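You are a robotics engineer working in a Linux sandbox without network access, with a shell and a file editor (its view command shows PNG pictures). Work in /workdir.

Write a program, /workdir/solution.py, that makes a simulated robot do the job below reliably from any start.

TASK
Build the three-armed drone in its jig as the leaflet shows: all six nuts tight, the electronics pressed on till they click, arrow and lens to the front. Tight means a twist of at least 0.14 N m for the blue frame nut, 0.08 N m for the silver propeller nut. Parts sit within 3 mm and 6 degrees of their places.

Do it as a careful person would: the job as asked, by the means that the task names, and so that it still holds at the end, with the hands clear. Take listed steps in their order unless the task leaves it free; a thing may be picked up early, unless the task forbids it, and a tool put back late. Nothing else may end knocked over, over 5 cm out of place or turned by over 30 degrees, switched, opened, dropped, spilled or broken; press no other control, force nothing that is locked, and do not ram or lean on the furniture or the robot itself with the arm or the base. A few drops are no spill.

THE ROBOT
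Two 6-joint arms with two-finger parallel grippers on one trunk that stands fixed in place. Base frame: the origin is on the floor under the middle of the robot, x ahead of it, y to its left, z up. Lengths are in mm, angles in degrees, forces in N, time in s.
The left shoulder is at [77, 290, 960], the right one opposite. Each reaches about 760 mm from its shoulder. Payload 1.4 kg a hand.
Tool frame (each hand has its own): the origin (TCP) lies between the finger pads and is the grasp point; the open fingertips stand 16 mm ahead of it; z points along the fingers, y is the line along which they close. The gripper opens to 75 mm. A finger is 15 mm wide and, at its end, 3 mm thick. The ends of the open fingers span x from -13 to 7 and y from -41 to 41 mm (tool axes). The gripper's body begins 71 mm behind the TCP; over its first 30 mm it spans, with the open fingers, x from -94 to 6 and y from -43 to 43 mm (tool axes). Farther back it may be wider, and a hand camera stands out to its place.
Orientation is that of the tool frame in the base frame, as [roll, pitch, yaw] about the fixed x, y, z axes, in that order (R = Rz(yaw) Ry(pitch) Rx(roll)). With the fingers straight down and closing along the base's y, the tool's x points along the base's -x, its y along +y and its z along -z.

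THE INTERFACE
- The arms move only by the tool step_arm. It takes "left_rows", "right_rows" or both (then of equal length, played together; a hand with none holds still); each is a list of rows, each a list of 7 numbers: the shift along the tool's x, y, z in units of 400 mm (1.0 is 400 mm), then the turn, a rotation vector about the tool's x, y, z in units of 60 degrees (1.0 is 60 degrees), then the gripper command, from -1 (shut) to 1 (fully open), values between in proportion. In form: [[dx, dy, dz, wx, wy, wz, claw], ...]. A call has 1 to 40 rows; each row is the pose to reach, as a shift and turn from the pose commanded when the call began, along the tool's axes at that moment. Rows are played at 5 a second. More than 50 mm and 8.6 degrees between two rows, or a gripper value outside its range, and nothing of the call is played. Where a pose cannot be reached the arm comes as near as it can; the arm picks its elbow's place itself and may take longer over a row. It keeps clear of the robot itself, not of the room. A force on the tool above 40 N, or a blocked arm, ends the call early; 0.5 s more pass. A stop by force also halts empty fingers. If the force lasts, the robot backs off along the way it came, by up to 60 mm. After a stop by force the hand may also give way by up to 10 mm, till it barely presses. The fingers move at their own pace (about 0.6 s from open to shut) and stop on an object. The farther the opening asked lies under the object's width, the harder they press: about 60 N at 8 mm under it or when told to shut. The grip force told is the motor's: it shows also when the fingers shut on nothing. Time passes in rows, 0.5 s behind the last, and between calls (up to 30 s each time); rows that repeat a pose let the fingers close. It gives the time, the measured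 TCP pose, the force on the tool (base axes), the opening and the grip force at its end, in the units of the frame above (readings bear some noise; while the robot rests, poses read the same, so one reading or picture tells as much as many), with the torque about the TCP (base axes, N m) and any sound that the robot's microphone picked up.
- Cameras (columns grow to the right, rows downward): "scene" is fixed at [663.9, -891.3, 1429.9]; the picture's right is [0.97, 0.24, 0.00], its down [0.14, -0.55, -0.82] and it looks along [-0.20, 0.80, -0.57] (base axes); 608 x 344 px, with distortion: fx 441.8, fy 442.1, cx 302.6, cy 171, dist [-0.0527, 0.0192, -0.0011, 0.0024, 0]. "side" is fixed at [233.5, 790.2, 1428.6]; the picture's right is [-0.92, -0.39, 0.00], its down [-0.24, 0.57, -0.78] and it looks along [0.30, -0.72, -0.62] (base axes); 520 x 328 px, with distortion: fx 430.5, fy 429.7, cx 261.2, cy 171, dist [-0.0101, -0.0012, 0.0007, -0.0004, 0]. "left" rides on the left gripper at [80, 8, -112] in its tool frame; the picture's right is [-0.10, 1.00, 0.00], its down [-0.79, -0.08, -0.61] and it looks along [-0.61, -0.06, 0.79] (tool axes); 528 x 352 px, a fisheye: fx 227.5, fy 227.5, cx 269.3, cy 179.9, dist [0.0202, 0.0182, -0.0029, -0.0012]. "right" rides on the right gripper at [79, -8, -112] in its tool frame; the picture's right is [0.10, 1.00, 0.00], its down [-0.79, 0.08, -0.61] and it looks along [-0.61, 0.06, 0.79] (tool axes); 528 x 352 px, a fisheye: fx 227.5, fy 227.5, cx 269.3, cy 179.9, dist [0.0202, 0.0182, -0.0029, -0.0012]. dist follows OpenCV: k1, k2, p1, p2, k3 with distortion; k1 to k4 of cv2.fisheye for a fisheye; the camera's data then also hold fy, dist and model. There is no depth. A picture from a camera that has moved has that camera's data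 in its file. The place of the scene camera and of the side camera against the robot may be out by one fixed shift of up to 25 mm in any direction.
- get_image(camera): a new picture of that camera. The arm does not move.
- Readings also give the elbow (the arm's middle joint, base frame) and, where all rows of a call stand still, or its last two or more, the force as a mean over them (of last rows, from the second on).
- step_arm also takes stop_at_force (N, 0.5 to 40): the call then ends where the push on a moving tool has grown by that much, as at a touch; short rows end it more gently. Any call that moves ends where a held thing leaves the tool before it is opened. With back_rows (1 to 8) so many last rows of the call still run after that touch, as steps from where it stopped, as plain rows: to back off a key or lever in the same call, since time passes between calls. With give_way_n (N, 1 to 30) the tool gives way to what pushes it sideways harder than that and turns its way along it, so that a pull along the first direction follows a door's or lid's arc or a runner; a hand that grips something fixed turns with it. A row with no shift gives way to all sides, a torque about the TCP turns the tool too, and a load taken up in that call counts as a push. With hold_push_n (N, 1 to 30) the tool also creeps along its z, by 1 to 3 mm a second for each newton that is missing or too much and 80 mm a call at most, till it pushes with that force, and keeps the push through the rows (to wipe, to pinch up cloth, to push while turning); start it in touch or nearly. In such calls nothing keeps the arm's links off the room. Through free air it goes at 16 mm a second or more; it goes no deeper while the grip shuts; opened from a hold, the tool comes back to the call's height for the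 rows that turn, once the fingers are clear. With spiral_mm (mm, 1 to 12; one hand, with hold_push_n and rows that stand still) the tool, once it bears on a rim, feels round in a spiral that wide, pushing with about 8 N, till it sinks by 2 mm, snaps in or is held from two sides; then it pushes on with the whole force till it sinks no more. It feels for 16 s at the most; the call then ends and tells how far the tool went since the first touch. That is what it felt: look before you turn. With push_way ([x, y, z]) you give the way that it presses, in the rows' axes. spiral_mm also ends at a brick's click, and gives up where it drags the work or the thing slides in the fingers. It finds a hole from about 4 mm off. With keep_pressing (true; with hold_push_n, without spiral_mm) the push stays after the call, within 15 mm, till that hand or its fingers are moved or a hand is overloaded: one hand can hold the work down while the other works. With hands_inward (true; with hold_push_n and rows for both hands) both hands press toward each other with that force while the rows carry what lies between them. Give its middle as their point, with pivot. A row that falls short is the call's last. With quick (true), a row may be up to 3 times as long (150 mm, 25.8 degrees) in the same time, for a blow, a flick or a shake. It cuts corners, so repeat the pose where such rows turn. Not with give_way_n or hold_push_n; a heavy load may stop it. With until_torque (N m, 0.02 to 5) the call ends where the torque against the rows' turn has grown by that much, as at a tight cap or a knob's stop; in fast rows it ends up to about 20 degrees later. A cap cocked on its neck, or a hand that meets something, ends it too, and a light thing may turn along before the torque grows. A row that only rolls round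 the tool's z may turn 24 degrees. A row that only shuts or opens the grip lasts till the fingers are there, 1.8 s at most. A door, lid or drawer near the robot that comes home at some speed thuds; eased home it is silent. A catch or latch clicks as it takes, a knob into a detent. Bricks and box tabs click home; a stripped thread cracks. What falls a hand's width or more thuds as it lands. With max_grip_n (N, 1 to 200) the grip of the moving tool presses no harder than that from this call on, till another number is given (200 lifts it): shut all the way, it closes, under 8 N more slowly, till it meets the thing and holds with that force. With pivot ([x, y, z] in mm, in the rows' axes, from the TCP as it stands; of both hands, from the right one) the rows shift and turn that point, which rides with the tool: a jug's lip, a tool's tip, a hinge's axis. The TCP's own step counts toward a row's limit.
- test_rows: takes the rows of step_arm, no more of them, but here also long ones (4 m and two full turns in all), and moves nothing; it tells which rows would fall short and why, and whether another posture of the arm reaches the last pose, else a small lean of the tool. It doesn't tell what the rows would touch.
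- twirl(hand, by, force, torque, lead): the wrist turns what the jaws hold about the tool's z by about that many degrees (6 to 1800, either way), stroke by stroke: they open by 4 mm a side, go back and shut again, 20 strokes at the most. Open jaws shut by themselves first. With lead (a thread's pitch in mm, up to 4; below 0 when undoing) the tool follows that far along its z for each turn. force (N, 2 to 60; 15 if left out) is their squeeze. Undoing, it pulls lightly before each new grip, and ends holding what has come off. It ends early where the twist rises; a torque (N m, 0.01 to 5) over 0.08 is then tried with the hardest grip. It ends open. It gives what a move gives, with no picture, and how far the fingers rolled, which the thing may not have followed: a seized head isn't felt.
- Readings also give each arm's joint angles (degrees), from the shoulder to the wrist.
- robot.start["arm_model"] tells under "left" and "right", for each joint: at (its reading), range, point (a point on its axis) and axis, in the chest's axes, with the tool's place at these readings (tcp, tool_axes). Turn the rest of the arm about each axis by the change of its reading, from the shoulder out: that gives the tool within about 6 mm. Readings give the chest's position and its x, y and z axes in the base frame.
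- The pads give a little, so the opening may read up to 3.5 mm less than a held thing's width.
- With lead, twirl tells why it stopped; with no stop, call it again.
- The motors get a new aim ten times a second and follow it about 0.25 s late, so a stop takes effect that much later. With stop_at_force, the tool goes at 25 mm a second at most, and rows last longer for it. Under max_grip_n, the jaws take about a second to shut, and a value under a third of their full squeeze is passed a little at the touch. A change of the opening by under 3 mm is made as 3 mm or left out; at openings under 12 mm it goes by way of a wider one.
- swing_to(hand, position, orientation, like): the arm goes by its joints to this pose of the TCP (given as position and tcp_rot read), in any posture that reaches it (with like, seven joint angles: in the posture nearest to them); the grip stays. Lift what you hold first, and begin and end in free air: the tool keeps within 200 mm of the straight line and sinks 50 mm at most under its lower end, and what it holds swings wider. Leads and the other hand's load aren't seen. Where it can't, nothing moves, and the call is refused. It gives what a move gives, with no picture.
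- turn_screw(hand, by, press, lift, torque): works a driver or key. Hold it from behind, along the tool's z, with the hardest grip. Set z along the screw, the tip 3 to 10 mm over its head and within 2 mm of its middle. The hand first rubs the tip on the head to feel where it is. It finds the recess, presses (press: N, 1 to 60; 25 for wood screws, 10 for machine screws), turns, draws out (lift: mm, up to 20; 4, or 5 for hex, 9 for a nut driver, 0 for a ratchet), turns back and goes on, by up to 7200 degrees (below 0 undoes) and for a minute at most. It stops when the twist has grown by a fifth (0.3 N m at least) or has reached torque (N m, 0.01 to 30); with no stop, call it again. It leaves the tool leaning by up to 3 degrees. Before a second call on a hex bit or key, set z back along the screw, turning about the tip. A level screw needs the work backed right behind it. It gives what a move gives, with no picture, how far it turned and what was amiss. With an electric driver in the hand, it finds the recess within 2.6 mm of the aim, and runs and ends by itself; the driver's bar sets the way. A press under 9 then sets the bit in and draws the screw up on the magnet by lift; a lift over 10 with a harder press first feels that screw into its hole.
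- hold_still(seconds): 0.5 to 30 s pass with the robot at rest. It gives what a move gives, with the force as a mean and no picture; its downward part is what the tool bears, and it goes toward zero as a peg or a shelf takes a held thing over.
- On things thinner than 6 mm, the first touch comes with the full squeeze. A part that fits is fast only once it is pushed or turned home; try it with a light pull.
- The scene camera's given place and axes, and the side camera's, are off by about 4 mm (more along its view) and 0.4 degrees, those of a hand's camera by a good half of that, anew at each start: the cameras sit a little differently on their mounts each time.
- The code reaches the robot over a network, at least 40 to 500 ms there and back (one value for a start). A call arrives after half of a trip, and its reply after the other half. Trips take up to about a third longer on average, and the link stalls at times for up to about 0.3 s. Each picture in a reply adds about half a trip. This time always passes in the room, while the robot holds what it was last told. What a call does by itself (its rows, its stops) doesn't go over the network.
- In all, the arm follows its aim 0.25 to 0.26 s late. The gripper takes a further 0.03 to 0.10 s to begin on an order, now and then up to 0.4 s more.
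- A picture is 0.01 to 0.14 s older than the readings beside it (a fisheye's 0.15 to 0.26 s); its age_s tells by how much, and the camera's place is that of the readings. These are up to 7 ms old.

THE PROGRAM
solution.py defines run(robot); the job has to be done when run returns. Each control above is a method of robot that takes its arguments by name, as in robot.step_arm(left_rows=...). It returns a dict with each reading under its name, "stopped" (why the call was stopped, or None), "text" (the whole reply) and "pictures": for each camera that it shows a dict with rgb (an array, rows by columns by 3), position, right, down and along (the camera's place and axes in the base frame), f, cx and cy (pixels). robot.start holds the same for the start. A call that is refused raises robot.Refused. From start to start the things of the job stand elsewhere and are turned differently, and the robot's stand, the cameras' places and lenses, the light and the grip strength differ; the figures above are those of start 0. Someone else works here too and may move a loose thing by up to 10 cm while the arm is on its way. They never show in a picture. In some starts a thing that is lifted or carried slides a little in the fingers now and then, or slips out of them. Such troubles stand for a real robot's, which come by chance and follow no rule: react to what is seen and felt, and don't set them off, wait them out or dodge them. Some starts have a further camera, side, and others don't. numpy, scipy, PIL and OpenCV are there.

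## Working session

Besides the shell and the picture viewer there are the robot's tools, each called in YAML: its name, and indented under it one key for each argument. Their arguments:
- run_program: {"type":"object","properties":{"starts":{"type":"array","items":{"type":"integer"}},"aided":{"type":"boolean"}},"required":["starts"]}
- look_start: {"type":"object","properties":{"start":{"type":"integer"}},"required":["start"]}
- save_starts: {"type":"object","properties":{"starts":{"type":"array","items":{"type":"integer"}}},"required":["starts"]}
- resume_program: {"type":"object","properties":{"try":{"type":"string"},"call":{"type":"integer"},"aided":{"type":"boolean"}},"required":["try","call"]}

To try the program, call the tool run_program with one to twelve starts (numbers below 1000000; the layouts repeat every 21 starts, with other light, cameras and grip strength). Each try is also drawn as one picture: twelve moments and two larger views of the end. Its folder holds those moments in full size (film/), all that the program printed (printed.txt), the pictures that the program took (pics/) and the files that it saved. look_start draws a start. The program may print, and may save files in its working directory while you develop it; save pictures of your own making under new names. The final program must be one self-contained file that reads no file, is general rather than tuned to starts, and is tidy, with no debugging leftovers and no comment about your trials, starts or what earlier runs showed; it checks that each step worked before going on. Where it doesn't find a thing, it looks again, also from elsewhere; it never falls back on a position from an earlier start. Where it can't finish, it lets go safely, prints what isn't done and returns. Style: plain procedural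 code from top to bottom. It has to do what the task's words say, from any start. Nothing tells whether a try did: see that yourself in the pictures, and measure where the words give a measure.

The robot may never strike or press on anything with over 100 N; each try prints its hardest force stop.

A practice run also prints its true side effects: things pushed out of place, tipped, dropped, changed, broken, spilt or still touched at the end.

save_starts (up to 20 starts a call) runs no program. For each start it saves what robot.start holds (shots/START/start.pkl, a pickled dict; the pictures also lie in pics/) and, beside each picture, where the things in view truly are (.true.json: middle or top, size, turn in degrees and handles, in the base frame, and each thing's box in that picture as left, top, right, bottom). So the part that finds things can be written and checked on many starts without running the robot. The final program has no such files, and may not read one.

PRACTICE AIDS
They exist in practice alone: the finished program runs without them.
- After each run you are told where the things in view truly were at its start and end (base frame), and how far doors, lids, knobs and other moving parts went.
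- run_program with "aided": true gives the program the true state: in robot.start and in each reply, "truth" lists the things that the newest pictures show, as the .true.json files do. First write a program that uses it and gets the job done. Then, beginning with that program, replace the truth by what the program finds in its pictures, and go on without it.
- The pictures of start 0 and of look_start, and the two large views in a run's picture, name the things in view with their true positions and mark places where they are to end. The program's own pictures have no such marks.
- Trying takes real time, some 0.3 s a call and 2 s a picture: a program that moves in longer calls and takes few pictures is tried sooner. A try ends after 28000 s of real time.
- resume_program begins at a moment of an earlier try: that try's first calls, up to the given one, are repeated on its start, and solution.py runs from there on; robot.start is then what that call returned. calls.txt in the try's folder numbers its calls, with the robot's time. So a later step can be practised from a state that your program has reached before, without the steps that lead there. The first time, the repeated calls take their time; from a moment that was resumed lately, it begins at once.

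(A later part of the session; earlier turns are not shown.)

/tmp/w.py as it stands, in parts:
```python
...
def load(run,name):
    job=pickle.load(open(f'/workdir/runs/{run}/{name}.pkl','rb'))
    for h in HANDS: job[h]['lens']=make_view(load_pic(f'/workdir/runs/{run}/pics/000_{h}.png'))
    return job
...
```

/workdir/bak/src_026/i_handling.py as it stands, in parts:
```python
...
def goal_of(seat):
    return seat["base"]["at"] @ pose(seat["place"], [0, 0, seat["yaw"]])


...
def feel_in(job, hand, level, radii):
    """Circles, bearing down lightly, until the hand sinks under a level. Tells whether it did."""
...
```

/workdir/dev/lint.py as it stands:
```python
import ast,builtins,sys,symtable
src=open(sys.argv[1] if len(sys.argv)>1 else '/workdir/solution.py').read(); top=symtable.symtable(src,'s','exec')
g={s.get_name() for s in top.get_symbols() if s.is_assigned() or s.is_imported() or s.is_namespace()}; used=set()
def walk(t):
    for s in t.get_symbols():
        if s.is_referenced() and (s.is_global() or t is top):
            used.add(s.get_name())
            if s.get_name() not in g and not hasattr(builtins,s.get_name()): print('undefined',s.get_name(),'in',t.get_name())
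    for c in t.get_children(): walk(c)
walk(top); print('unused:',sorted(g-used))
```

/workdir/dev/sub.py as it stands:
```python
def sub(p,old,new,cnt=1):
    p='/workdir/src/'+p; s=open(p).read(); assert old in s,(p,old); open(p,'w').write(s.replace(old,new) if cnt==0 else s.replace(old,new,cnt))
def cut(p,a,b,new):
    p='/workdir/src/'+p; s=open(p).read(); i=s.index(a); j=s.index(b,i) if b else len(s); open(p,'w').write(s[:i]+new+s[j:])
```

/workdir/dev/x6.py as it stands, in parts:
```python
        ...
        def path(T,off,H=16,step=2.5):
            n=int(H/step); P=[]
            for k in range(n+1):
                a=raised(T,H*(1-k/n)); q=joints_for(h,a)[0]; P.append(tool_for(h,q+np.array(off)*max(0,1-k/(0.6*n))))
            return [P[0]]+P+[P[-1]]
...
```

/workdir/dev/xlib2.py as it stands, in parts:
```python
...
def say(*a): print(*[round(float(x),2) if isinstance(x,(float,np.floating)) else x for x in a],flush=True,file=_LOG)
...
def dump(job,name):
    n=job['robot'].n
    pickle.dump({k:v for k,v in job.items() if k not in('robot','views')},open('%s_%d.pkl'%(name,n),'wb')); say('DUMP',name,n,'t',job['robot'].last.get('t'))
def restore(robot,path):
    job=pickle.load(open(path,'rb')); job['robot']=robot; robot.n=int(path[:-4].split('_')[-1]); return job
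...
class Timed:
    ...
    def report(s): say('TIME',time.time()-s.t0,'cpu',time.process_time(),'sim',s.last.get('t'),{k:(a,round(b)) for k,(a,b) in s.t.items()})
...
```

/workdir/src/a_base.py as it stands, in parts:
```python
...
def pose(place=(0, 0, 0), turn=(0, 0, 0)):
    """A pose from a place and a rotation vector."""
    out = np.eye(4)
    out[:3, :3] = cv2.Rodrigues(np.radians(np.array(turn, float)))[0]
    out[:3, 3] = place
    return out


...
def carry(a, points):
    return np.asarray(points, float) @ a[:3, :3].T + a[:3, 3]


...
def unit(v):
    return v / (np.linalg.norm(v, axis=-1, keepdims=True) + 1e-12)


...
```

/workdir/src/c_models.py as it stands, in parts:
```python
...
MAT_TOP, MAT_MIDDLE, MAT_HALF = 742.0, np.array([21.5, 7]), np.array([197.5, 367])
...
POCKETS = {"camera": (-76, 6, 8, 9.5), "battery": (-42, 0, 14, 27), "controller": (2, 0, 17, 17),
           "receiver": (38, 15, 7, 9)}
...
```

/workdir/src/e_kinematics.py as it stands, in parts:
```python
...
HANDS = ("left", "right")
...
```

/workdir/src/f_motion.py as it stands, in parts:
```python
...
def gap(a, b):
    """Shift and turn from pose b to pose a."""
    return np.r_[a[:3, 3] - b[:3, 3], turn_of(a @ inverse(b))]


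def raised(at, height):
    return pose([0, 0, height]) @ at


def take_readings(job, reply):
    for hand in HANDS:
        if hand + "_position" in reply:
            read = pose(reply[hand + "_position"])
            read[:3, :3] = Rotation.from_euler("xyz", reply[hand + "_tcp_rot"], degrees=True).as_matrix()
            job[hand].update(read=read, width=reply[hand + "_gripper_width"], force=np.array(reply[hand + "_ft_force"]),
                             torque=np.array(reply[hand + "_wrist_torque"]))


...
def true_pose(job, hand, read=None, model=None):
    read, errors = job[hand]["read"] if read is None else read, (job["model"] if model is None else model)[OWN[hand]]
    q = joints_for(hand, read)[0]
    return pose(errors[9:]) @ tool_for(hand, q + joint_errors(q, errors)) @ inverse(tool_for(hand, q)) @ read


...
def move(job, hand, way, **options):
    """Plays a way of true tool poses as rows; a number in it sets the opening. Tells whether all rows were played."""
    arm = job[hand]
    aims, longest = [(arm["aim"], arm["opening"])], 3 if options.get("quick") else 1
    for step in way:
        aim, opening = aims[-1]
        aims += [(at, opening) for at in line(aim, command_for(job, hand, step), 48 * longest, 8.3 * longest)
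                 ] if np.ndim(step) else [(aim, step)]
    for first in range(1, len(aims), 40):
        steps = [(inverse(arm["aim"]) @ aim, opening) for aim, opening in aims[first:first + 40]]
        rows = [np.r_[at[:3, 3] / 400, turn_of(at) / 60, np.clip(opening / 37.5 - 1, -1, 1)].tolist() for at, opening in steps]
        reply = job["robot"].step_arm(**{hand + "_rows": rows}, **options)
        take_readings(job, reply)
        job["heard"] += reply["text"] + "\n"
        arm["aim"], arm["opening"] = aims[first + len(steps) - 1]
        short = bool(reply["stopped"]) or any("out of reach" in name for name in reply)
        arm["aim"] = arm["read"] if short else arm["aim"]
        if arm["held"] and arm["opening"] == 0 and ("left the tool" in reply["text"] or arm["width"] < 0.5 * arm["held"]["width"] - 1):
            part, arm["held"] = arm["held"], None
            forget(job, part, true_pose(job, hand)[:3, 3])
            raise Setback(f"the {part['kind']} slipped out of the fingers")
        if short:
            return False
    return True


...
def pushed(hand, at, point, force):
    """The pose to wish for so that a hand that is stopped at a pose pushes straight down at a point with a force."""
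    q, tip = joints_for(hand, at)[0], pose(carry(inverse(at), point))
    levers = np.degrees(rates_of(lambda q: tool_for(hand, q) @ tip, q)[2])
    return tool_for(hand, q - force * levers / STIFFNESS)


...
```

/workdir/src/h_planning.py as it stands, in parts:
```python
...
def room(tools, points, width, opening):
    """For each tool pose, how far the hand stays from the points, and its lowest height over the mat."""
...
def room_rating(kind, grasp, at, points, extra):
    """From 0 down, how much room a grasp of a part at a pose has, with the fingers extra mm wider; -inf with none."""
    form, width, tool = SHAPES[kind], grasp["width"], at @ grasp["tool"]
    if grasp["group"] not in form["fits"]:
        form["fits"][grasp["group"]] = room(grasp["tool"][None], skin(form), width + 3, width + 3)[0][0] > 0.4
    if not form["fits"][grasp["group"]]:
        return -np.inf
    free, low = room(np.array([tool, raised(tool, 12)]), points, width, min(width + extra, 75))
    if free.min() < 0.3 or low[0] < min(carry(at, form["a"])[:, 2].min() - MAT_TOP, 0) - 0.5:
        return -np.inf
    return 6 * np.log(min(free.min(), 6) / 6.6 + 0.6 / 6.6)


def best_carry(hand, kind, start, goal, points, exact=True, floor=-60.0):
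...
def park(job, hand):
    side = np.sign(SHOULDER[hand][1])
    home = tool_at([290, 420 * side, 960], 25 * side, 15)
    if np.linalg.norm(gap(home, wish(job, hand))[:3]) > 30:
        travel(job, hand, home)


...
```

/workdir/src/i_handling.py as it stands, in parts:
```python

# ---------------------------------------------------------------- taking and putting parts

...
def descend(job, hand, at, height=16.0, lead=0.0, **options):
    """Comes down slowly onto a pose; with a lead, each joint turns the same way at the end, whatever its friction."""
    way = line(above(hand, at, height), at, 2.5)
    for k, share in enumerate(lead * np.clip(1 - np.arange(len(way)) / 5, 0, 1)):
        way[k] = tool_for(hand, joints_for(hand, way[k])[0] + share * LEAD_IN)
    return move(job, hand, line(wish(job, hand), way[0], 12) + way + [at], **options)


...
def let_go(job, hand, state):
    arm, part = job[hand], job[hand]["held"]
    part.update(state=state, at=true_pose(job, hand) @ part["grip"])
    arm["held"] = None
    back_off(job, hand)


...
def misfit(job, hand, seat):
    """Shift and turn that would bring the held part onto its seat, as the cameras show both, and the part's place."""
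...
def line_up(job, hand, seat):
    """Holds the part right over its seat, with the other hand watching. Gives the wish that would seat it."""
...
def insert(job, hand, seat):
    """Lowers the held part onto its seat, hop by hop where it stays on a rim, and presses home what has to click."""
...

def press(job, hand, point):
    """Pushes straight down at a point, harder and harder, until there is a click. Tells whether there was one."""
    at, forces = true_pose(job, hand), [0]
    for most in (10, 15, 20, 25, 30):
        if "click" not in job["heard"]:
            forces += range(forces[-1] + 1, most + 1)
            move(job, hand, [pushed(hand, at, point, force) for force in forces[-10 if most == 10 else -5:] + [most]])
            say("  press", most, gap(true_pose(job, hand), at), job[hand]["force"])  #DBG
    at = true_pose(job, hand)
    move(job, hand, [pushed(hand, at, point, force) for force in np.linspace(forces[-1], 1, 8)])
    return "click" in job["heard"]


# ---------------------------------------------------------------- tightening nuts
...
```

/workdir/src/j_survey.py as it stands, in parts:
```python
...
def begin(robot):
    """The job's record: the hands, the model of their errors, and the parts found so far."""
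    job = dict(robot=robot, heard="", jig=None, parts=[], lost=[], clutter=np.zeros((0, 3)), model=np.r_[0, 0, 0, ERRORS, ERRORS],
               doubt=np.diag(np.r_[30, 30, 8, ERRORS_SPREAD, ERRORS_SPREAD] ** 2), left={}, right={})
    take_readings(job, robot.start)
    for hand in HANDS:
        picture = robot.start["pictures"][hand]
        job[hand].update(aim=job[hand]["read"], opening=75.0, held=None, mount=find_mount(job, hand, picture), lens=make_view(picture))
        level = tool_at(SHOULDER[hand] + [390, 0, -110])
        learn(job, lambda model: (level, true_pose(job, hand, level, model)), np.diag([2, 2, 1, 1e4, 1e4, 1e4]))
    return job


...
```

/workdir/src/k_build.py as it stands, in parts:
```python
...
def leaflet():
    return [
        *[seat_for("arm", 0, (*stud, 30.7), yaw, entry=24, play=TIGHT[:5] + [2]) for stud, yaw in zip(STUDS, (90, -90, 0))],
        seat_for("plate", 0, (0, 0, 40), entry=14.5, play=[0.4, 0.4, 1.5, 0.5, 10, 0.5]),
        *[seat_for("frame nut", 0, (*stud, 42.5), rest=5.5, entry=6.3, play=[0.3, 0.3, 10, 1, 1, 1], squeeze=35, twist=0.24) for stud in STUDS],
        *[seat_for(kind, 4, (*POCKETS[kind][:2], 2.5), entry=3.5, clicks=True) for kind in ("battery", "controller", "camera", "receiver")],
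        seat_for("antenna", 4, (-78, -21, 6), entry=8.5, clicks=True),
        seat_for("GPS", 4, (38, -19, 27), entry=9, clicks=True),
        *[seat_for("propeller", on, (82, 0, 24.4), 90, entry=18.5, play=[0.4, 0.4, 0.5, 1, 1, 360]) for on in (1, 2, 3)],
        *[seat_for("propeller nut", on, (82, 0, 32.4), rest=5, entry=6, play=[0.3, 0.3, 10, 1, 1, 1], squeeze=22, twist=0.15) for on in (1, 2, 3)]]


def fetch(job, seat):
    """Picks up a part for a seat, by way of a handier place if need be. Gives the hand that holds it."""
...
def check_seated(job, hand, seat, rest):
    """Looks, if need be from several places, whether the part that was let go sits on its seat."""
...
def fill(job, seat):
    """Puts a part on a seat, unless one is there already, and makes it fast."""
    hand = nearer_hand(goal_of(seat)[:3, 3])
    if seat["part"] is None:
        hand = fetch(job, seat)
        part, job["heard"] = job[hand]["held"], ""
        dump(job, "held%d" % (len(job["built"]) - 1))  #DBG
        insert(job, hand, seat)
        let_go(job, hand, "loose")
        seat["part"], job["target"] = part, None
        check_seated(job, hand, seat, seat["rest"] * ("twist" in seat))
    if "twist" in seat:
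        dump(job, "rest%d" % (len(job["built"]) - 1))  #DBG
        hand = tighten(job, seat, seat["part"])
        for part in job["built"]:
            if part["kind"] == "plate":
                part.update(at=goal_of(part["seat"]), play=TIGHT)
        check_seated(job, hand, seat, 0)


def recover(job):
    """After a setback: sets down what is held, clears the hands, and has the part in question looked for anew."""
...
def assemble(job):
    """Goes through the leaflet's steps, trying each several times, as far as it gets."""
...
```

View /tmp/pv.png

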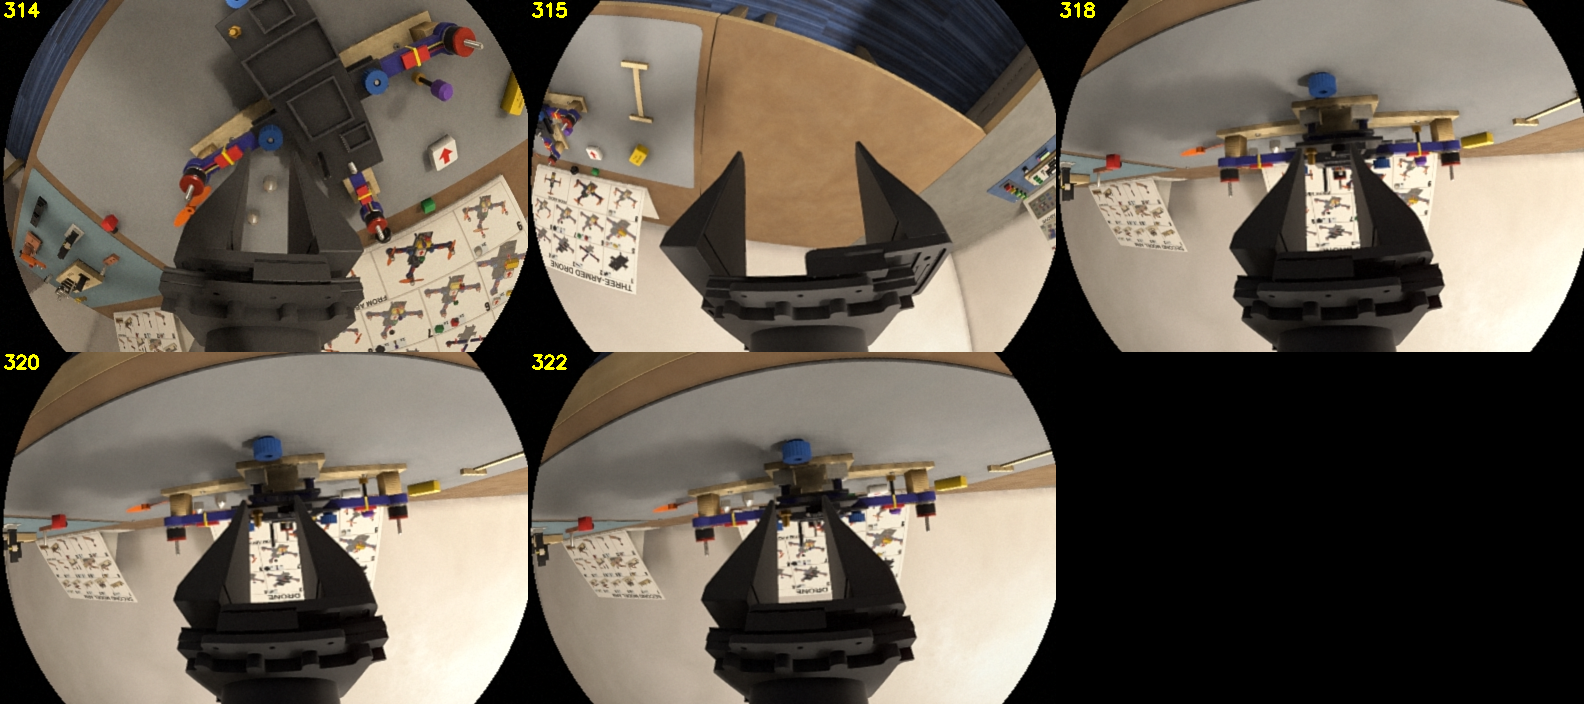

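```bash
cd /workdir && cp -r src bak/src_029 && cat dev/sub.py dev/x19.py mk.sh; cat /tmp/p1.py | head -60
```

```text
def sub(p,old,new,cnt=1):
    p='/workdir/src/'+p; s=open(p).read(); assert old in s,(p,old); open(p,'w').write(s.replace(old,new) if cnt==0 else s.replace(old,new,cnt))
def cut(p,a,b,new):
    p='/workdir/src/'+p; s=open(p).read(); i=s.index(a); j=s.index(b,i) if b else len(s); open(p,'w').write(s[:i]+new+s[j:])
def both(job,h,tag,D,part=None):
    V=[snap(job,h),snap(job,other(h))]; k=V[0]['tool']; held=job[h]['held']; job[h]['held']=None
    sight(job,V); job[h]['held']=held
    t=V[0]['tool']; V[1]['near']=V[1]['near'][:1]
    fa,fs=fit(V[1:],finger_shape(V[0]['width']),t,[2,2,2,.1,.1,.1],bodies(job,near=t[:3,3]))
    say('TOUCH',tag,'kin',tip_height(k)-742,'anch',tip_height(t)-742,'seenB',tip_height(fa)-742,fs,'F',job[h]['force'][2],'lag',gap(job[h]['read'],job[h]['aim'])[2])
    D.append((tag,[{k:v for k,v in w.items() if k not in('tints',)} for w in V]))
def run(robot):
    robot,job=resume(robot,'/workdir/runs/027_start9/seat4_163.pkl',163); D=[]
    h='left'; nut=min(loose(job,'frame nut'),key=lambda p:np.linalg.norm(p['at'][:2,3]-[392,57]))
    park(job,'right')
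    for pitch in (20,0):
        T=tool_at(nut['at'][:3,3],bearing(h,nut['at'][:3,3]),pitch)@pose([-4,0,-16.5])
        travel(job,h,raised(T,30),31)
        w=best_watch(job,h,dict(kind='frame nut',grip=inverse(T)@nut['at'],width=31),T); travel(job,'right',w,75)
        both(job,h,'hover',D)
        for z in (-2,-5,-10,-16):
            descend(job,h,raised(T,z),26); both(job,h,'p%d z%d'%(pitch,z),D)
        descend(job,h,raised(T,-10),26); both(job,h,'open',D)
        move(job,h,[0,0],max_grip_n=200); both(job,h,'shut',D)
        at=true_pose(job,h); slide_to(job,h,raised(at,15),5); both(job,h,'lifted',D)
        slide_to(job,h,raised(at,-3),2.5); back_off(job,h); park(job,'right')
    del job['robot']; pickle.dump((job,D),open('touch.pkl','wb'))
#!/bin/bash
cd /workdir; cat src/*.py dev/xlib2.py "$@" > solution.py
exec(open('/workdir/dev/ld.py').read())
import time
SE={'arm':[(0,-44,30,-90),(0,44,30,90),(64,0,30,0)],'plate':[(0,0,39.5,0)],'frame nut':[(0,-44,48,0),(0,44,48,0),(64,0,48,0)],'battery':[(-42,0,42.5,0)],'controller':[(2,0,42.5,0)],'camera':[(-76,6,42.5,0)],'receiver':[(38,15,42.5,0)],
'antenna':[(-78,-21,47,0)],'GPS':[(38,-19,68,0)],'propeller':[(0,-126,54.4,0),(0,126,54.4,0),(146,0,54.4,90)],'propeller nut':[(0,-126,68,0),(0,126,68,0),(146,0,68,0)]}
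for s in map(int,sys.argv[1:]):
    parts,jig=pickle.load(open(f'/tmp/found{s}.pkl','rb')); job=dict(parts=parts,jig=jig,clutter=np.zeros((0,3))); out=[]; t=time.process_time()
    for kind,L in SE.items():
        for x,y,z,yaw in L:
            P=loose(job,kind)
            if not P: continue
            goals=[jig@pose([x,y,z],[0,0,yaw+d]) for d in (range(0,180,15) if kind=='propeller' else (0,))]
            W=[(best_way(kind,p['at'],goals,obstacles(job,p)),p) for p in P]; w,p=max(W,key=lambda w:w[0][0] if w[0] else -99)
            txt='%s:'%kind+('%.0f p%d'%(w[0],w[1]['name'][2]) if w else '--')
            if not w or w[0]<-8:
                f,sec=best_stage(job,p,goals); txt+=' [stage %s]'%('%.0f k%d p%d -> %.0f'%(f[0],f[1]['name'][0],f[1]['name'][2],sec) if f else 'NONE r=%d'%min(np.linalg.norm((p['at'][:3,3]-SHOULDER[h])[:2]) for h in HANDS))
            p.update(state='fitted',at=w[4] if w else goals[0]); out.append(txt)
    print(s,round(time.process_time()-t),'; '.join(out),flush=True)
```

```bash
cd /workdir && cat > /tmp/e1.py <<'EOF'
import sys; sys.path.insert(0,'/workdir/dev')
from sub import *
sub('f_motion.py','''def take_readings(job, reply):
''','''def take_readings(job, reply):
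    job["clicked"] |= "snap" in reply["text"] or "click" in reply["text"]
''')
sub('f_motion.py','''        job["heard"] += reply["text"] + "\\n"
''','')
sub('j_survey.py','heard="", ','clicked=False, ')
sub('k_build.py','''        part, job["heard"] = job[hand]["held"], ""
''','''        part, job["clicked"] = job[hand]["held"], False
''')
cut('i_handling.py','def press(job','# ------','''def press(job, hand, point):
    """Pushes straight down at a point, harder and harder, until there is a click. Tells whether there was one."""
    at, force, played = true_pose(job, hand), 2, True
    while played and force < 30 and not job["clicked"]:
        played = move(job, hand, [pushed(hand, at, point, force + more) for more in (1, 2, 3, 3)])
        force += 3
        say("  press", force, gap(true_pose(job, hand), at), job[hand]["force"])  #DBG
    move(job, hand, [pushed(hand, at, point, less) for less in (*range(force * played, 2, -3), 2, 2)])
    say("  unloaded", gap(true_pose(job, hand), at), job[hand]["force"])  #DBG
    return job["clicked"]


''')
sub('h_planning.py','''    if free.min() < 0.3 or low[0] < min(carry(at, form["a"])[:, 2].min() - MAT_TOP, 0) - 0.5:
        return -np.inf
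    return 6 * np.log(min(free.min(), 6) / 6.6 + 0.6 / 6.6)''','''    if free.min() < 0.3 or low[0] < min(carry(at, form["a"])[:, 2].min() - MAT_TOP, 0) - 0.5:
        return -np.inf
    over = points[points[:, 2] > tool[2, 3]]
    free = min(*free, *room(np.array([raised(tool, height) for height in (24, 36, 48)]), over, width, min(width + extra, 75))[0] - 1.5, 6)
    return 6 * np.log((free + 0.6) / 6.6) if free >= 0.3 else -np.inf''')
sub('k_build.py','squeeze=35','squeeze=200')
EOF
python /tmp/e1.py && python - <<'EOF'
import pickle
print(pickle.load(open('/workdir/runs/029_start0/seat7_459.pkl','rb')).keys())
EOF
cat > dev/x20.py <<'EOF'
def run(robot):
    robot=Timed(robot); job=restore(robot,'/workdir/runs/029_start0/seat7_459.pkl'); job['clicked']=False; take_readings(job,dict(robot.start,text=''))
    job['seats']=job['seats'][:13]
    assemble(job)
    dump(job,'end')
    recover(job)
    for hand in HANDS: park(job,hand)
    robot.report()
EOF
./mk.sh dev/x20.py && python dev/lint.py
```

```text
dict_keys(['heard', 'jig', 'parts', 'lost', 'clutter', 'model', 'doubt', 'left', 'right', 'built', 'seats', 'target'])
unused: ['json', 'of', 'resume', 'run', 'state', 'tr', 'truth_parts']
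```

resume_program:
  try: "029_start0"
  call: 459
  aided: true

```text
start 0: the program ran to its end; ended at 1673 s after 508 calls; force stops 0; side effects: none; picture: runs/030_start0/film.png
truly, at the start (base frame, mm): motor arm middle [349.0, -254.0, 764.0], turned -105.0 degrees; orange propeller middle [556.0, -216.0, 746.0], turned 111.0 degrees; motor arm middle [423.0, -230.0, 764.0], turned -88.0 degrees; orange propeller middle [608.0, -314.0, 746.0], turned -2.0 degrees; motor arm middle [469.0, -222.0, 764.0], turned -90.0 degrees; orange propeller middle [489.0, -362.0, 744.0], turned -12.0 degrees; upper frame plate middle [711.0, 297.0, 760.0], turned -105.0 degrees; blue frame nut middle [425.0, 155.0, 748.0], turned -6.0 degrees; blue frame nut middle [338.0, 118.0, 748.0], turned -95.0 degrees; blue frame nut middle [363.0, 173.0, 748.0], turned -94.0 degrees; silver propeller nut middle [536.0, -98.0, 751.0], turned -99.0 degrees; silver propeller nut middle [568.0, -138.0, 751.0], turned 36.0 degrees; silver propeller nut middle [678.0, 97.0, 751.0], turned 160.0 degrees; flight controller middle [410.0, 349.0, 749.0], turned 18.0 degrees; flight battery middle [443.0, 225.0, 751.0], turned -77.0 degrees; nose camera middle [348.0, -105.0, 752.0], turned 141.0 degrees
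truly, at the end (base frame, mm): motor arm middle [477.0, 100.0, 795.0], turned 88.0 degrees; orange propeller middle [556.0, -216.0, 746.0], turned 111.0 degrees; motor arm middle [571.0, 24.0, 795.0], turned 0.0 degrees; orange propeller middle [608.0, -314.0, 746.0], turned -2.0 degrees; motor arm middle [477.0, -52.0, 795.0], turned -88.0 degrees; orange propeller middle [489.0, -362.0, 744.0], turned -12.0 degrees; upper frame plate middle [469.0, 25.0, 801.0], turned -90.0 degrees; blue frame nut middle [475.0, -20.0, 792.0], turned -118.0 degrees; blue frame nut middle [539.0, 24.0, 792.0], turned 150.0 degrees; blue frame nut middle [475.0, 68.0, 792.0], turned -148.0 degrees; silver propeller nut middle [536.0, -98.0, 751.0], turned -99.0 degrees; silver propeller nut middle [568.0, -138.0, 751.0], turned 36.0 degrees; silver propeller nut middle [678.0, 97.0, 751.0], turned 160.0 degrees; flight controller middle [478.0, 25.0, 793.0], turned -90.0 degrees; flight battery middle [434.0, 24.0, 795.0], turned -91.0 degrees; nose camera middle [359.0, -13.0, 755.0], turned -79.0 degrees
Setback: the camera does not go onto its seat.
Setback: the camera is not where it was.
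Setback: the camera does not go onto its seat.
Setback: the camera does not go onto its seat.
Setback: the camera does not go onto its seat.
```

```bash
cd /workdir && python dev/sm.py 030; grep -E "DUMP|PLAN|misfit|press|unloaded|heard|CHECK|TRUTH|SETBACK|blocked|drone \[" runs/030_start0/log.txt | cut -c1-170 | head -110
```

```text
== 030_start0 
 7@459 t849: battery L0~....ppppppp ck0.7 ck0.84
 8@501 t922: controller L-4...ppppp ck0.86
 9@533 t976: camera L1........pppppppppp.... [!camera does not go onto its seat 594] camera L1 [!camera is not where it was 607] camera R1~...~..~.~.....pppppppppp~..pppppppppp [!camera does not go onto its seat 690] camera L1~...pppppppppp...pppppppppp.pppppppppp.pppppppppp.pppppppppp.pppppppppp.. [!camera does not go onto its seat 818] camera L1~..~..pppppppppp.pppppppppp..pppppppppp.....pppppppppp...pppppppppp.pppppppppp [!camera does not go onto its seat 958]
 TIME 1296.48 cpu 65.43 sim 1672.7
DUMP seat7 459 t 849.8
PLAN battery left 0.27 True (0, 90, 10, 2.5)
   TRUTH flight battery [-32.78 200.36   8.  ] [54.0, 28.0, 18.0] -77.13 {'tilt': 0, 'foot_top_z': [742.0, 760.0]}
DUMP held7 472 t 870.0
    drone [ 0.04  0.17  0.17  0.03  0.22 -0.56]
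  misfit 477 [-1.94 -1.08 -8.18 -2.01  0.15 -0.22] F [-0.3  0.1 -1.2] lag [1.63 0.27 4.28] at [-39.76   1.58  51.  ]
    drone [ 0.03  0.18  0.19  0.05  0.22 -0.55]
  misfit 480 [-0.06 -1.38 -5.56 -0.66  0.1  -0.28] F [0.  0.6 0.1] lag [1.62 1.44 1.54] at [-41.62   1.92  48.33]
    drone [-0.06  0.17  0.15 -0.01  0.2  -0.59]
  misfit 483 [-1.07  0.3  -9.23  0.07  0.34 -0.24] F [-0.4  0.7  0. ] lag [2.62 0.8  3.56] at [-40.66   0.23  51.92]
    drone [ 0.11  0.12  0.18  0.01  0.11 -0.53]
  misfit 486 [-0.15  0.35 -5.35  0.25  0.13 -0.38] F [-0.7  0.4  3.4] lag [2.34 0.89 8.55] at [-41.5    0.09  47.98]
  press 5 [0.4  0.5  0.09 0.1  0.19 0.05] [1.7 0.1 6. ]
  press 8 [-0.4  -0.   -0.82  0.    0.2  -0.16] [0.5 1.5 5.7]
  press 11 [-0.8   0.41 -1.53 -0.    0.29 -0.08] [-2.   1.3  8.5]
  press 14 [-0.71  0.71 -2.23 -0.    0.29  0.02] [-0.5  0.4 10.9]
  press 17 [-1.11  0.62 -3.05 -0.1   0.38 -0.01] [-1.2  1.4 14.7]
  press 20 [-1.    1.52 -6.09  0.49  0.58  0.04] [ 0.5 -0.9 17.7]
HEARD 493 905.9 ['heard: snap']
  press 23 [-0.28  2.81 -7.51  1.08  0.58  0.14] [-1.6 -0.9 19.3]
  unloaded [ 0.61  1.7  -4.08  0.9   0.    0.1 ] [ 0.9 -0.9  1.8]
    drone [-0.01  0.49  0.09  0.1   0.18 -0.47]
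CHECK battery 0.7 [-1.16 -0.93 -1.1  -0.38  5.65  0.41]
   TRUTH flight battery [-43.23   0.38  52.  ] [54.0, 28.0, 18.0] -91.13 {'tilt': 0, 'foot_top_z': [786.0, 804.0]}
CHECK battery 0.84 [-0.78 -0.2  -1.59 -1.26  3.22  0.1 ]
   TRUTH flight battery [-43.23   0.38  52.  ] [54.0, 28.0, 18.0] -91.13 {'tilt': 0, 'foot_top_z': [786.0, 804.0]}
DUMP seat8 501 t 922.9
PLAN controller left -3.89 True (0, 270, 10, 2.5)
   TRUTH flight controller [-65.51 324.43   6.  ] [34.0, 34.0, 14.0] 17.87 {'tilt': 0, 'foot_top_z': [742.0, 756.0]}
DUMP held8 512 t 939.3
    drone [ 0.02  0.15  0.2  -0.01  0.19 -0.5 ]
  misfit 517 [-2.29 -2.02 -8.24 -0.56  1.05 -0.37] F [0.3 0.4 0.7] lag [2.03 1.14 3.72] at [ 4.42  2.31 51.09]
    drone [-0.    0.18  0.18  0.02  0.23 -0.54]
  misfit 520 [ 0.45  0.15 -6.67  0.26  0.26  0.27] F [ 0.5 -0.2  0. ] lag [1.38 1.05 2.53] at [ 1.73  0.14 49.53]
    drone [-0.1   0.16  0.17  0.04  0.18 -0.51]
  misfit 523 [ 0.12  0.7  -1.49  0.2  -0.05  0.17] F [0.8 0.8 1.4] lag [1.37 0.44 5.19] at [ 1.96 -0.42 44.35]
  press 5 [ 0.08  0.81 -0.91 -0.1   0.   -0.  ] [-0.3  0.5  4.1]
  press 8 [-0.3   0.7  -1.42  0.09  0.29  0.04] [-0.9  2.1  7. ]
  press 11 [-0.21  0.81 -2.23 -0.01  0.29  0.04] [ 0.2  0.1 10.9]
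  press 14 [-0.41  0.61 -2.63 -0.01  0.29  0.04] [ 0.5  0.2 13.9]
HEARD 528 970.9 ['heard: snap']
  press 17 [-0.78 -0.   -4.05  0.28  0.68  0.06] [ 0.5  0.4 16.2]
  unloaded [-0.1   0.2  -1.33  0.09  0.29  0.14] [-1.5  1.9  0.1]
    drone [-0.03 -0.08  0.17  0.01  0.17 -0.51]
CHECK controller 0.86 [ 0.05  0.12 -0.45  0.24 -0.19  0.26]
   TRUTH flight controller [ 0.77  0.28 50.  ] [34.0, 34.0, 14.0] -90.13 {'tilt': 0, 'foot_top_z': [786.0, 800.0]}
DUMP seat9 533 t 976.6
PLAN camera left 1.14 True (0, 0, 10, 4)
   TRUTH nose camera [-128.52 -129.43    9.  ] [19.0, 26.0, 21.0] 140.87 {'tilt': 0, 'foot_top_z': [742.0, 763.0]}
DUMP held9 545 t 999.0
    drone [ 0.09 -0.25  0.03 -0.02  0.17 -0.42]
  misfit 550 [-2.91  1.96 -9.43  0.43  0.63  0.06] F [ 0.  -0.9  0.3] lag [ 2.7  -1.16  3.81] at [-72.82   4.17  52.26]
    drone [ 0.06 -0.27  0.05 -0.02  0.15 -0.38]
  misfit 553 [-0.15 -0.56 -8.08  0.03  1.07 -0.12] F [ 0.4 -0.2  0.1] lag [ 2.42 -0.96  3.73] at [-75.59   6.67  50.97]
    drone [ 0.09 -0.26  0.07 -0.    0.06 -0.41]
  misfit 556 [-0.73 -1.29 -5.93  0.12  1.08 -0.29] F [0.4 0.9 5.4] lag [ 2.91  0.06 10.14] at [-75.05   7.47  48.71]
    drone [ 0.16 -0.32  0.06 -0.06 -0.03 -0.44]
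  misfit 559 [ 0.84 -1.53 -5.96  0.32  1.48  0.05] F [-0.7  1.4  6.2] lag [1.63 1.49 9.76] at [-76.61   7.74  48.71]
    drone [ 0.25 -0.35  0.06 -0.08 -0.06 -0.38]
  misfit 562 [ 0.34  0.94 -2.75  0.57  1.72  0.  ] F [-0.2  0.4  3.3] lag [ 1.76 -0.06  6.64] at [-76.06   5.01  45.41]
    drone [ 0.21 -0.35  0.01 -0.04 -0.07 -0.32]
  misfit 565 [ 0.93 -1.11 -6.25  0.57  1.4   0.25] F [0.  0.3 5.2] lag [ 1.01  0.83 10.01] at [-76.68   7.03  48.86]
    drone [ 0.14 -0.44  0.01 -0.02 -0.02 -0.31]
  misfit 568 [ 0.25  1.45 -6.2   0.78  1.02  0.03] F [0.5 1.  4.2] lag [ 1.73 -0.02 10.19] at [-76.02   4.37  48.93]
    drone [ 0.17 -0.43  0.03 -0.06 -0.07 -0.29]
  misfit 571 [ 0.36 -0.76 -6.32  1.14  1.43  0.03] F [ 0.  -0.6  5. ] lag [ 0.81  0.73 10.43] at [-76.14   6.67  48.97]
  press 5 [ 0.39  0.51 -0.29  0.   -0.1   0.1 ] [ 0.1 -0.4  6.3]
  press 8 [ 0.1   0.91 -1.16  0.2   0.    0.02] [-0.9  0.9  6.4]
  press 11 [ 0.68  1.62 -1.56  0.3   0.11  0.13] [-0.2  0.1 10.2]
  press 14 [-0.2   1.61 -2.15  0.49  0.31  0.06] [-0.4 -0.1 11.6]
  press 17 [-1.38  1.51 -3.14  0.69  0.51 -0.12] [-0.9 -0.3 15. ]
  press 20 [-3.27  2.33 -5.16  0.87  1.1  -0.  ] [-0.7 -0.6 17.2]
  press 23 [-4.46  2.33 -5.96  0.87  1.2  -0.1 ] [-1.2 -0.2 20.7]
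  press 26 [-5.55  3.14 -7.    1.07  1.1  -0.18] [-0.8 -0.2 23.2]
  press 29 [-7.12  4.15 -8.94  1.56  1.4  -0.23] [-1.3  0.2 26. ]
  press 32 [-7.31  4.45 -9.85  1.85  1.8  -0.21] [-0.9 -2.1 28.9]
  unloaded [ 1.18  1.81 -0.38  0.2   0.1   0.22] [0.9 0.7 3. ]
    drone [ 0.58 -0.13  0.12 -0.09 -0.   -0.15]
  misfit 585 [-1.43  0.98 -6.39  0.85  1.05 -0.09] F [0.  0.4 6.2] lag [ 3.25 -0.34 10.36] at [-73.88   5.07  49.23]
    drone [ 0.71 -0.06  0.09 -0.08  0.06 -0.11]
  misfit 588 [ 0.88 -1.51 -6.17  0.93  1.   -0.04] F [ 2.9 -0.8  4.2] lag [ 1.76  1.16 10.56] at [-76.05   7.5   49.03]
    drone [ 0.76 -0.    0.07 -0.07 -0.05 -0.13]
  misfit 591 [-0.32  1.11 -5.57  1.41  1.32  0.15] F [-1.4  1.   2.4] lag [ 2.29 -0.23  9.24] at [-74.84   4.96  48.32]
    drone [ 0.88 -0.09  0.07 -0.09 -0.07 -0.04]
  misfit 594 [ 1.28  0.25 -6.15  1.25  1.01  0.08] F [0.1 0.2 4.7] lag [ 1.31  0.04 10.13] at [-76.37   5.66  48.86]
SETBACK the camera does not go onto its seat 594
PLAN camera left 1.28 True (0, 0, 10, 4)
   TRUTH nose camera [-147.29  -26.39   12.  ] [19.0, 26.0, 21.0] -47.13 {'tilt': 90, 'foot_top_z': [742.0, 768.0]}
SETBACK the camera is not where it was 607
PLAN camera right 1.09 True (0, 0, 10, 4)
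   TRUTH nose camera [-147.29  -26.39   12.  ] [19.0, 26.0, 21.0] -47.13 {'tilt': 90, 'foot_top_z': [742.0, 768.0]}
DUMP held9 627 t 1141.2
    drone [ 0.98 -0.17  0.1   0.03  0.14 -0.2 ]
  misfit 632 [ 0.72  0.85 -6.15  0.04  0.25 -1.3 ] F [-0.8 -2.   0.1] lag [-1.57 -1.52  2.5 ] at [-75.59   5.2   49.06]
    drone [ 1.03 -0.22  0.1   0.04  0.17 -0.23]
  misfit 635 [-0.17  0.91 -7.23 -0.14 -0.16 -0.18] F [1.5 0.7 0.5] lag [-1.3  -2.09  2.41] at [-74.63   5.17  50.25]
    drone [ 1.13 -0.28  0.07  0.02  0.12 -0.33]
  misfit 638 [-2.01 -0.46 -1.94  0.08  0.41  0.01] F [0.5 0.7 4. ] lag [-1.97 -1.58  8.07] at [-72.71   6.64  44.79]
    drone [ 1.14 -0.27  0.05  0.05  0.14 -0.28]
  misfit 641 [ 2.4   0.44 -1.42  0.16  0.77 -0.1 ] F [-0.3  0.4  4.2] lag [-3.06 -2.39  7.97] at [-77.09   5.64  44.34]
    drone [ 1.09 -0.37  0.08  0.02  0.09 -0.33]
  misfit 644 [-1.04  0.23 -1.21  0.1   0.98 -0.12] F [0.2 2.  4.9] lag [-2.48 -2.28  7.58] at [-73.75   5.83  44.08]
    drone [ 1.05 -0.38  0.07 -0.01  0.07 -0.38]
  misfit 647 [-3.29 -0.04 -4.66 -0.5  10.27 -1.82] F [0.  0.7 5.7] lag [-2.57 -2.27 10.06] at [-71.56   6.19  47.47]
    drone [ 1.08 -0.34  0.08 -0.04  0.2  -0.3 ]
  misfit 650 [-4.8  -0.51 -6.38 -1.88 48.04 -0.1 ] F [-0.1  0.1  4.1] lag [-2.75 -1.89  7.95] at [-69.91   6.62  49.37]
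    drone [ 1.05 -0.34  0.06  0.03  0.15 -0.34]
  misfit 653 [-2.24 -0.41 -3.95 -1.74 47.31 -0.06] F [0.1 1.3 5.7] lag [-3.12 -2.01  7.63] at [-72.52   6.51  46.92]
    drone [ 1.09 -0.3   0.1   0.05  0.15 -0.33]
  misfit 656 [-1.03  1.47 -3.58 -1.64 47.27 -0.12] F [-1.1 -0.2  5. ] lag [-3.29 -3.07  7.31] at [-73.71   4.68  46.52]
```

View /workdir/runs/030_start0/film.png

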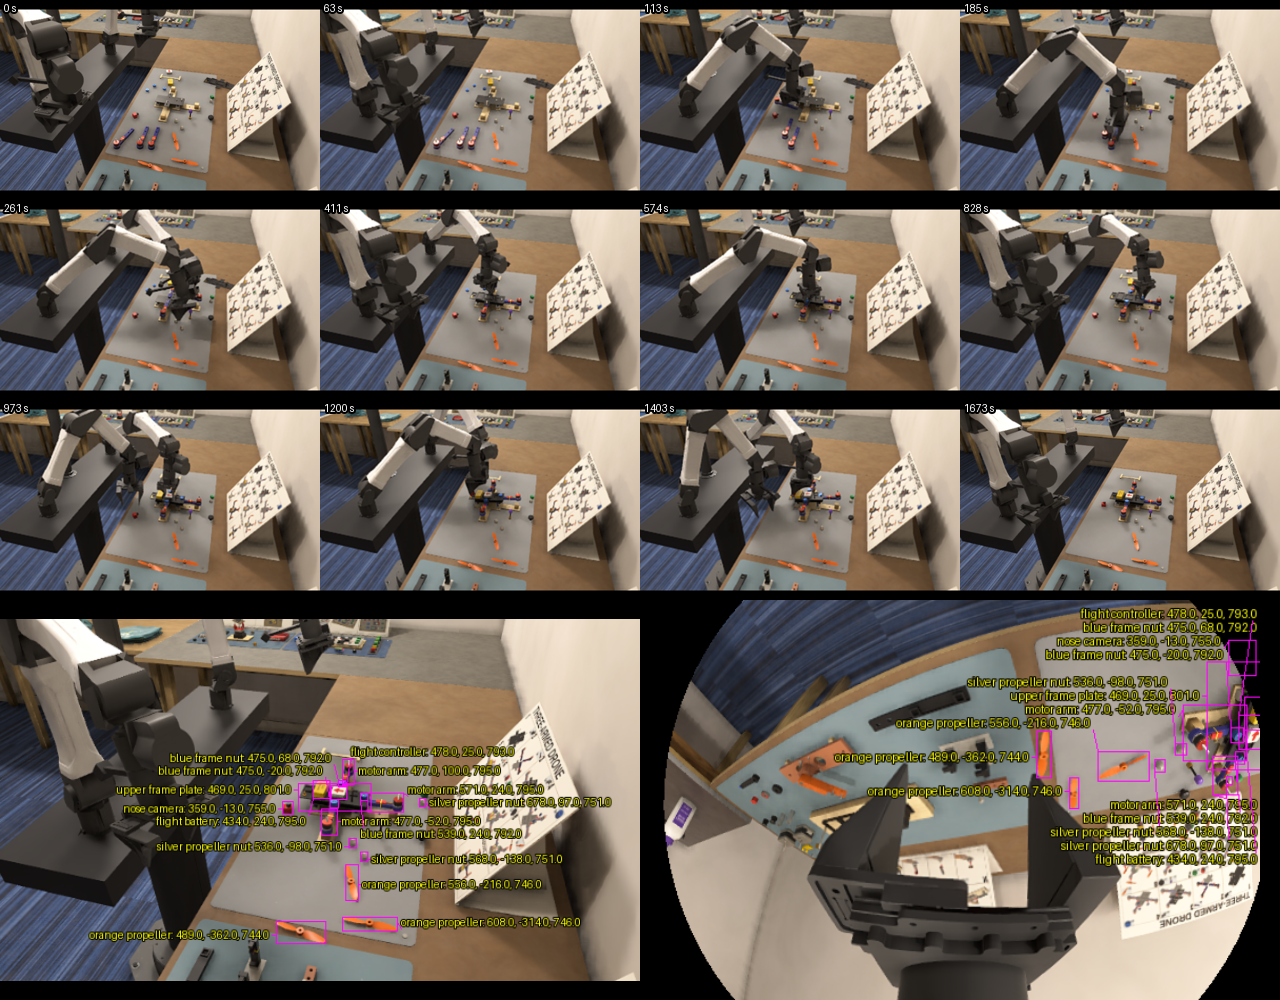

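```bash
cd /workdir && cat > /tmp/e2.py <<'EOF'
import sys; sys.path.insert(0,'/workdir/dev')
from sub import *
sub('k_build.py','(*POCKETS[kind][:2], 2.5), entry=3.5, clicks=True)','(*POCKETS[kind][:2], 3), rest=1.5, entry=4.5, clicks=True)')
sub('i_handling.py','''def press(job''','''def feel_in(job, hand, point):
    """Bears lightly on a rim at a point and circles, so that the held part finds its way in."""
    at, turns = pushed(hand, true_pose(job, hand), point, 4), np.radians(40 * np.arange(37))
    radii = np.r_[np.linspace(2, 7, 31), np.linspace(6, 0, 6)]
    move(job, hand, [pose([r * np.cos(a), r * np.sin(a), 0]) @ at for r, a in zip(radii, turns)] + [at])


def press(job''')
EOF
python /tmp/e2.py
cat > dev/x21.py <<'EOF'
def run(robot):
    robot=Timed(robot); job=restore(robot,'/workdir/runs/029_start0/seat7_459.pkl'); job['clicked']=False; take_readings(job,dict(robot.start,text=''))
    seats=job['seats'][:7]+leaflet()[7:]
    for k in (9,10,7):
        seat=seats[k]; seat['base']=job['built'][4]
        hand=fetch(job,seat); job['clicked']=False
        home=line_up(job,hand,seat); point=goal_of(seat)[:3,3]
        for off in ((1.5,0),(0,-1.5),(-1.5,1.5),(2,2),(-2,-1),(0,2.5))[:6 if k<11 and k!=7 else 3]:
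            descend(job,hand,pose([*off,seat['entry']-4.5])@home,25,1)
            say('TRIAL',seat['kind'],off); misfit(job,hand,seat)
            feel_in(job,hand,point); miss,_=misfit(job,hand,seat)
            if job['clicked']: break
            move(job,hand,[true_pose(job,hand)]*2)
        if k==7:
            descend(job,hand,pose([1.5,1.5,seat['entry']-4.5])@home,25,1); say('BUILTIN'); misfit(job,hand,seat)
            at=true_pose(job,hand); way=job[hand]['aim'][:3,:3].T@unit(gap(pushed(hand,at,point,8),at)[:3])
            r=robot.step_arm(**{hand+'_rows':[[0,0,0,0,0,0,-1]]*3},hold_push_n=9,spiral_mm=4,push_way=way.tolist()); take_readings(job,r); say(r['text'])
            misfit(job,hand,seat)
            break
        if not job['clicked']: press(job,hand,point)
        misfit(job,hand,seat)
        part=job[hand]['held']; let_go(job,hand,'loose'); seat['part']=part
        try: check_seated(job,hand,seat,0)
        except Setback as e: say('SETBACK',e)
    robot.report()
EOF
./mk.sh dev/x21.py
```

```text
(no output)
```

resume_program:
  try: "029_start0"
  call: 459
  aided: true

```text
start 0: the program crashed; ended at 1164 s after 172 calls; force stops 0; side effects: none; picture: runs/031_start0/film.png
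truly, at the start (base frame, mm): motor arm middle [349.0, -254.0, 764.0], turned -105.0 degrees; orange propeller middle [556.0, -216.0, 746.0], turned 111.0 degrees; motor arm middle [423.0, -230.0, 764.0], turned -88.0 degrees; orange propeller middle [608.0, -314.0, 746.0], turned -2.0 degrees; motor arm middle [469.0, -222.0, 764.0], turned -90.0 degrees; orange propeller middle [489.0, -362.0, 744.0], turned -12.0 degrees; upper frame plate middle [711.0, 297.0, 760.0], turned -105.0 degrees; blue frame nut middle [425.0, 155.0, 748.0], turned -6.0 degrees; blue frame nut middle [338.0, 118.0, 748.0], turned -95.0 degrees; blue frame nut middle [363.0, 173.0, 748.0], turned -94.0 degrees; silver propeller nut middle [536.0, -98.0, 751.0], turned -99.0 degrees; silver propeller nut middle [568.0, -138.0, 751.0], turned 36.0 degrees; silver propeller nut middle [678.0, 97.0, 751.0], turned 160.0 degrees; flight controller middle [410.0, 349.0, 749.0], turned 18.0 degrees; flight battery middle [443.0, 225.0, 751.0], turned -77.0 degrees; nose camera middle [348.0, -105.0, 752.0], turned 141.0 degrees
truly, at the end (base frame, mm): motor arm middle [477.0, 100.0, 795.0], turned 88.0 degrees; orange propeller middle [556.0, -216.0, 746.0], turned 111.0 degrees; motor arm middle [571.0, 24.0, 795.0], turned 0.0 degrees; orange propeller middle [608.0, -314.0, 746.0], turned -2.0 degrees; motor arm middle [476.0, -51.0, 795.0], turned -88.0 degrees; orange propeller middle [489.0, -362.0, 744.0], turned -12.0 degrees; upper frame plate middle [469.0, 25.0, 801.0], turned -90.0 degrees; blue frame nut middle [475.0, -19.0, 792.0], turned -119.0 degrees; blue frame nut middle [539.0, 25.0, 792.0], turned 150.0 degrees; blue frame nut middle [475.0, 69.0, 792.0], turned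 -148.0 degrees; silver propeller nut middle [536.0, -98.0, 751.0], turned -99.0 degrees; silver propeller nut middle [568.0, -138.0, 751.0], turned 36.0 degrees; silver propeller nut middle [678.0, 97.0, 751.0], turned 160.0 degrees; flight controller middle [410.0, 349.0, 749.0], turned 18.0 degrees; flight battery middle [449.0, 202.0, 769.0], turned -126.0 degrees; nose camera middle [395.0, 31.0, 799.0], turned -90.0 degrees
Traceback (most recent call last):
  File "solution.py", line 1765, in run
    hand=fetch(job,seat); job['clicked']=False
  File "solution.py", line 1614, in fetch
    take(job, hand, part, taking, putting)
    ~~~~^^^^^^^^^^^^^^^^^^^^^^^^^^^^^^^^^^
  File "solution.py", line 1264, in take
    seen = inverse(reach_round(job, hand, part, grasp)["tool"]) @ part["at"] @ grasp["tool"]
                   ~~~~~~~~~~~^^^^^^^^^^^^^^^^^^^^^^^^
  File "solution.py", line 1246, in reach_round
    raise Setback(f"the {part['kind']} is not where it was")
<run_path>.Setback: the battery is not where it was
```

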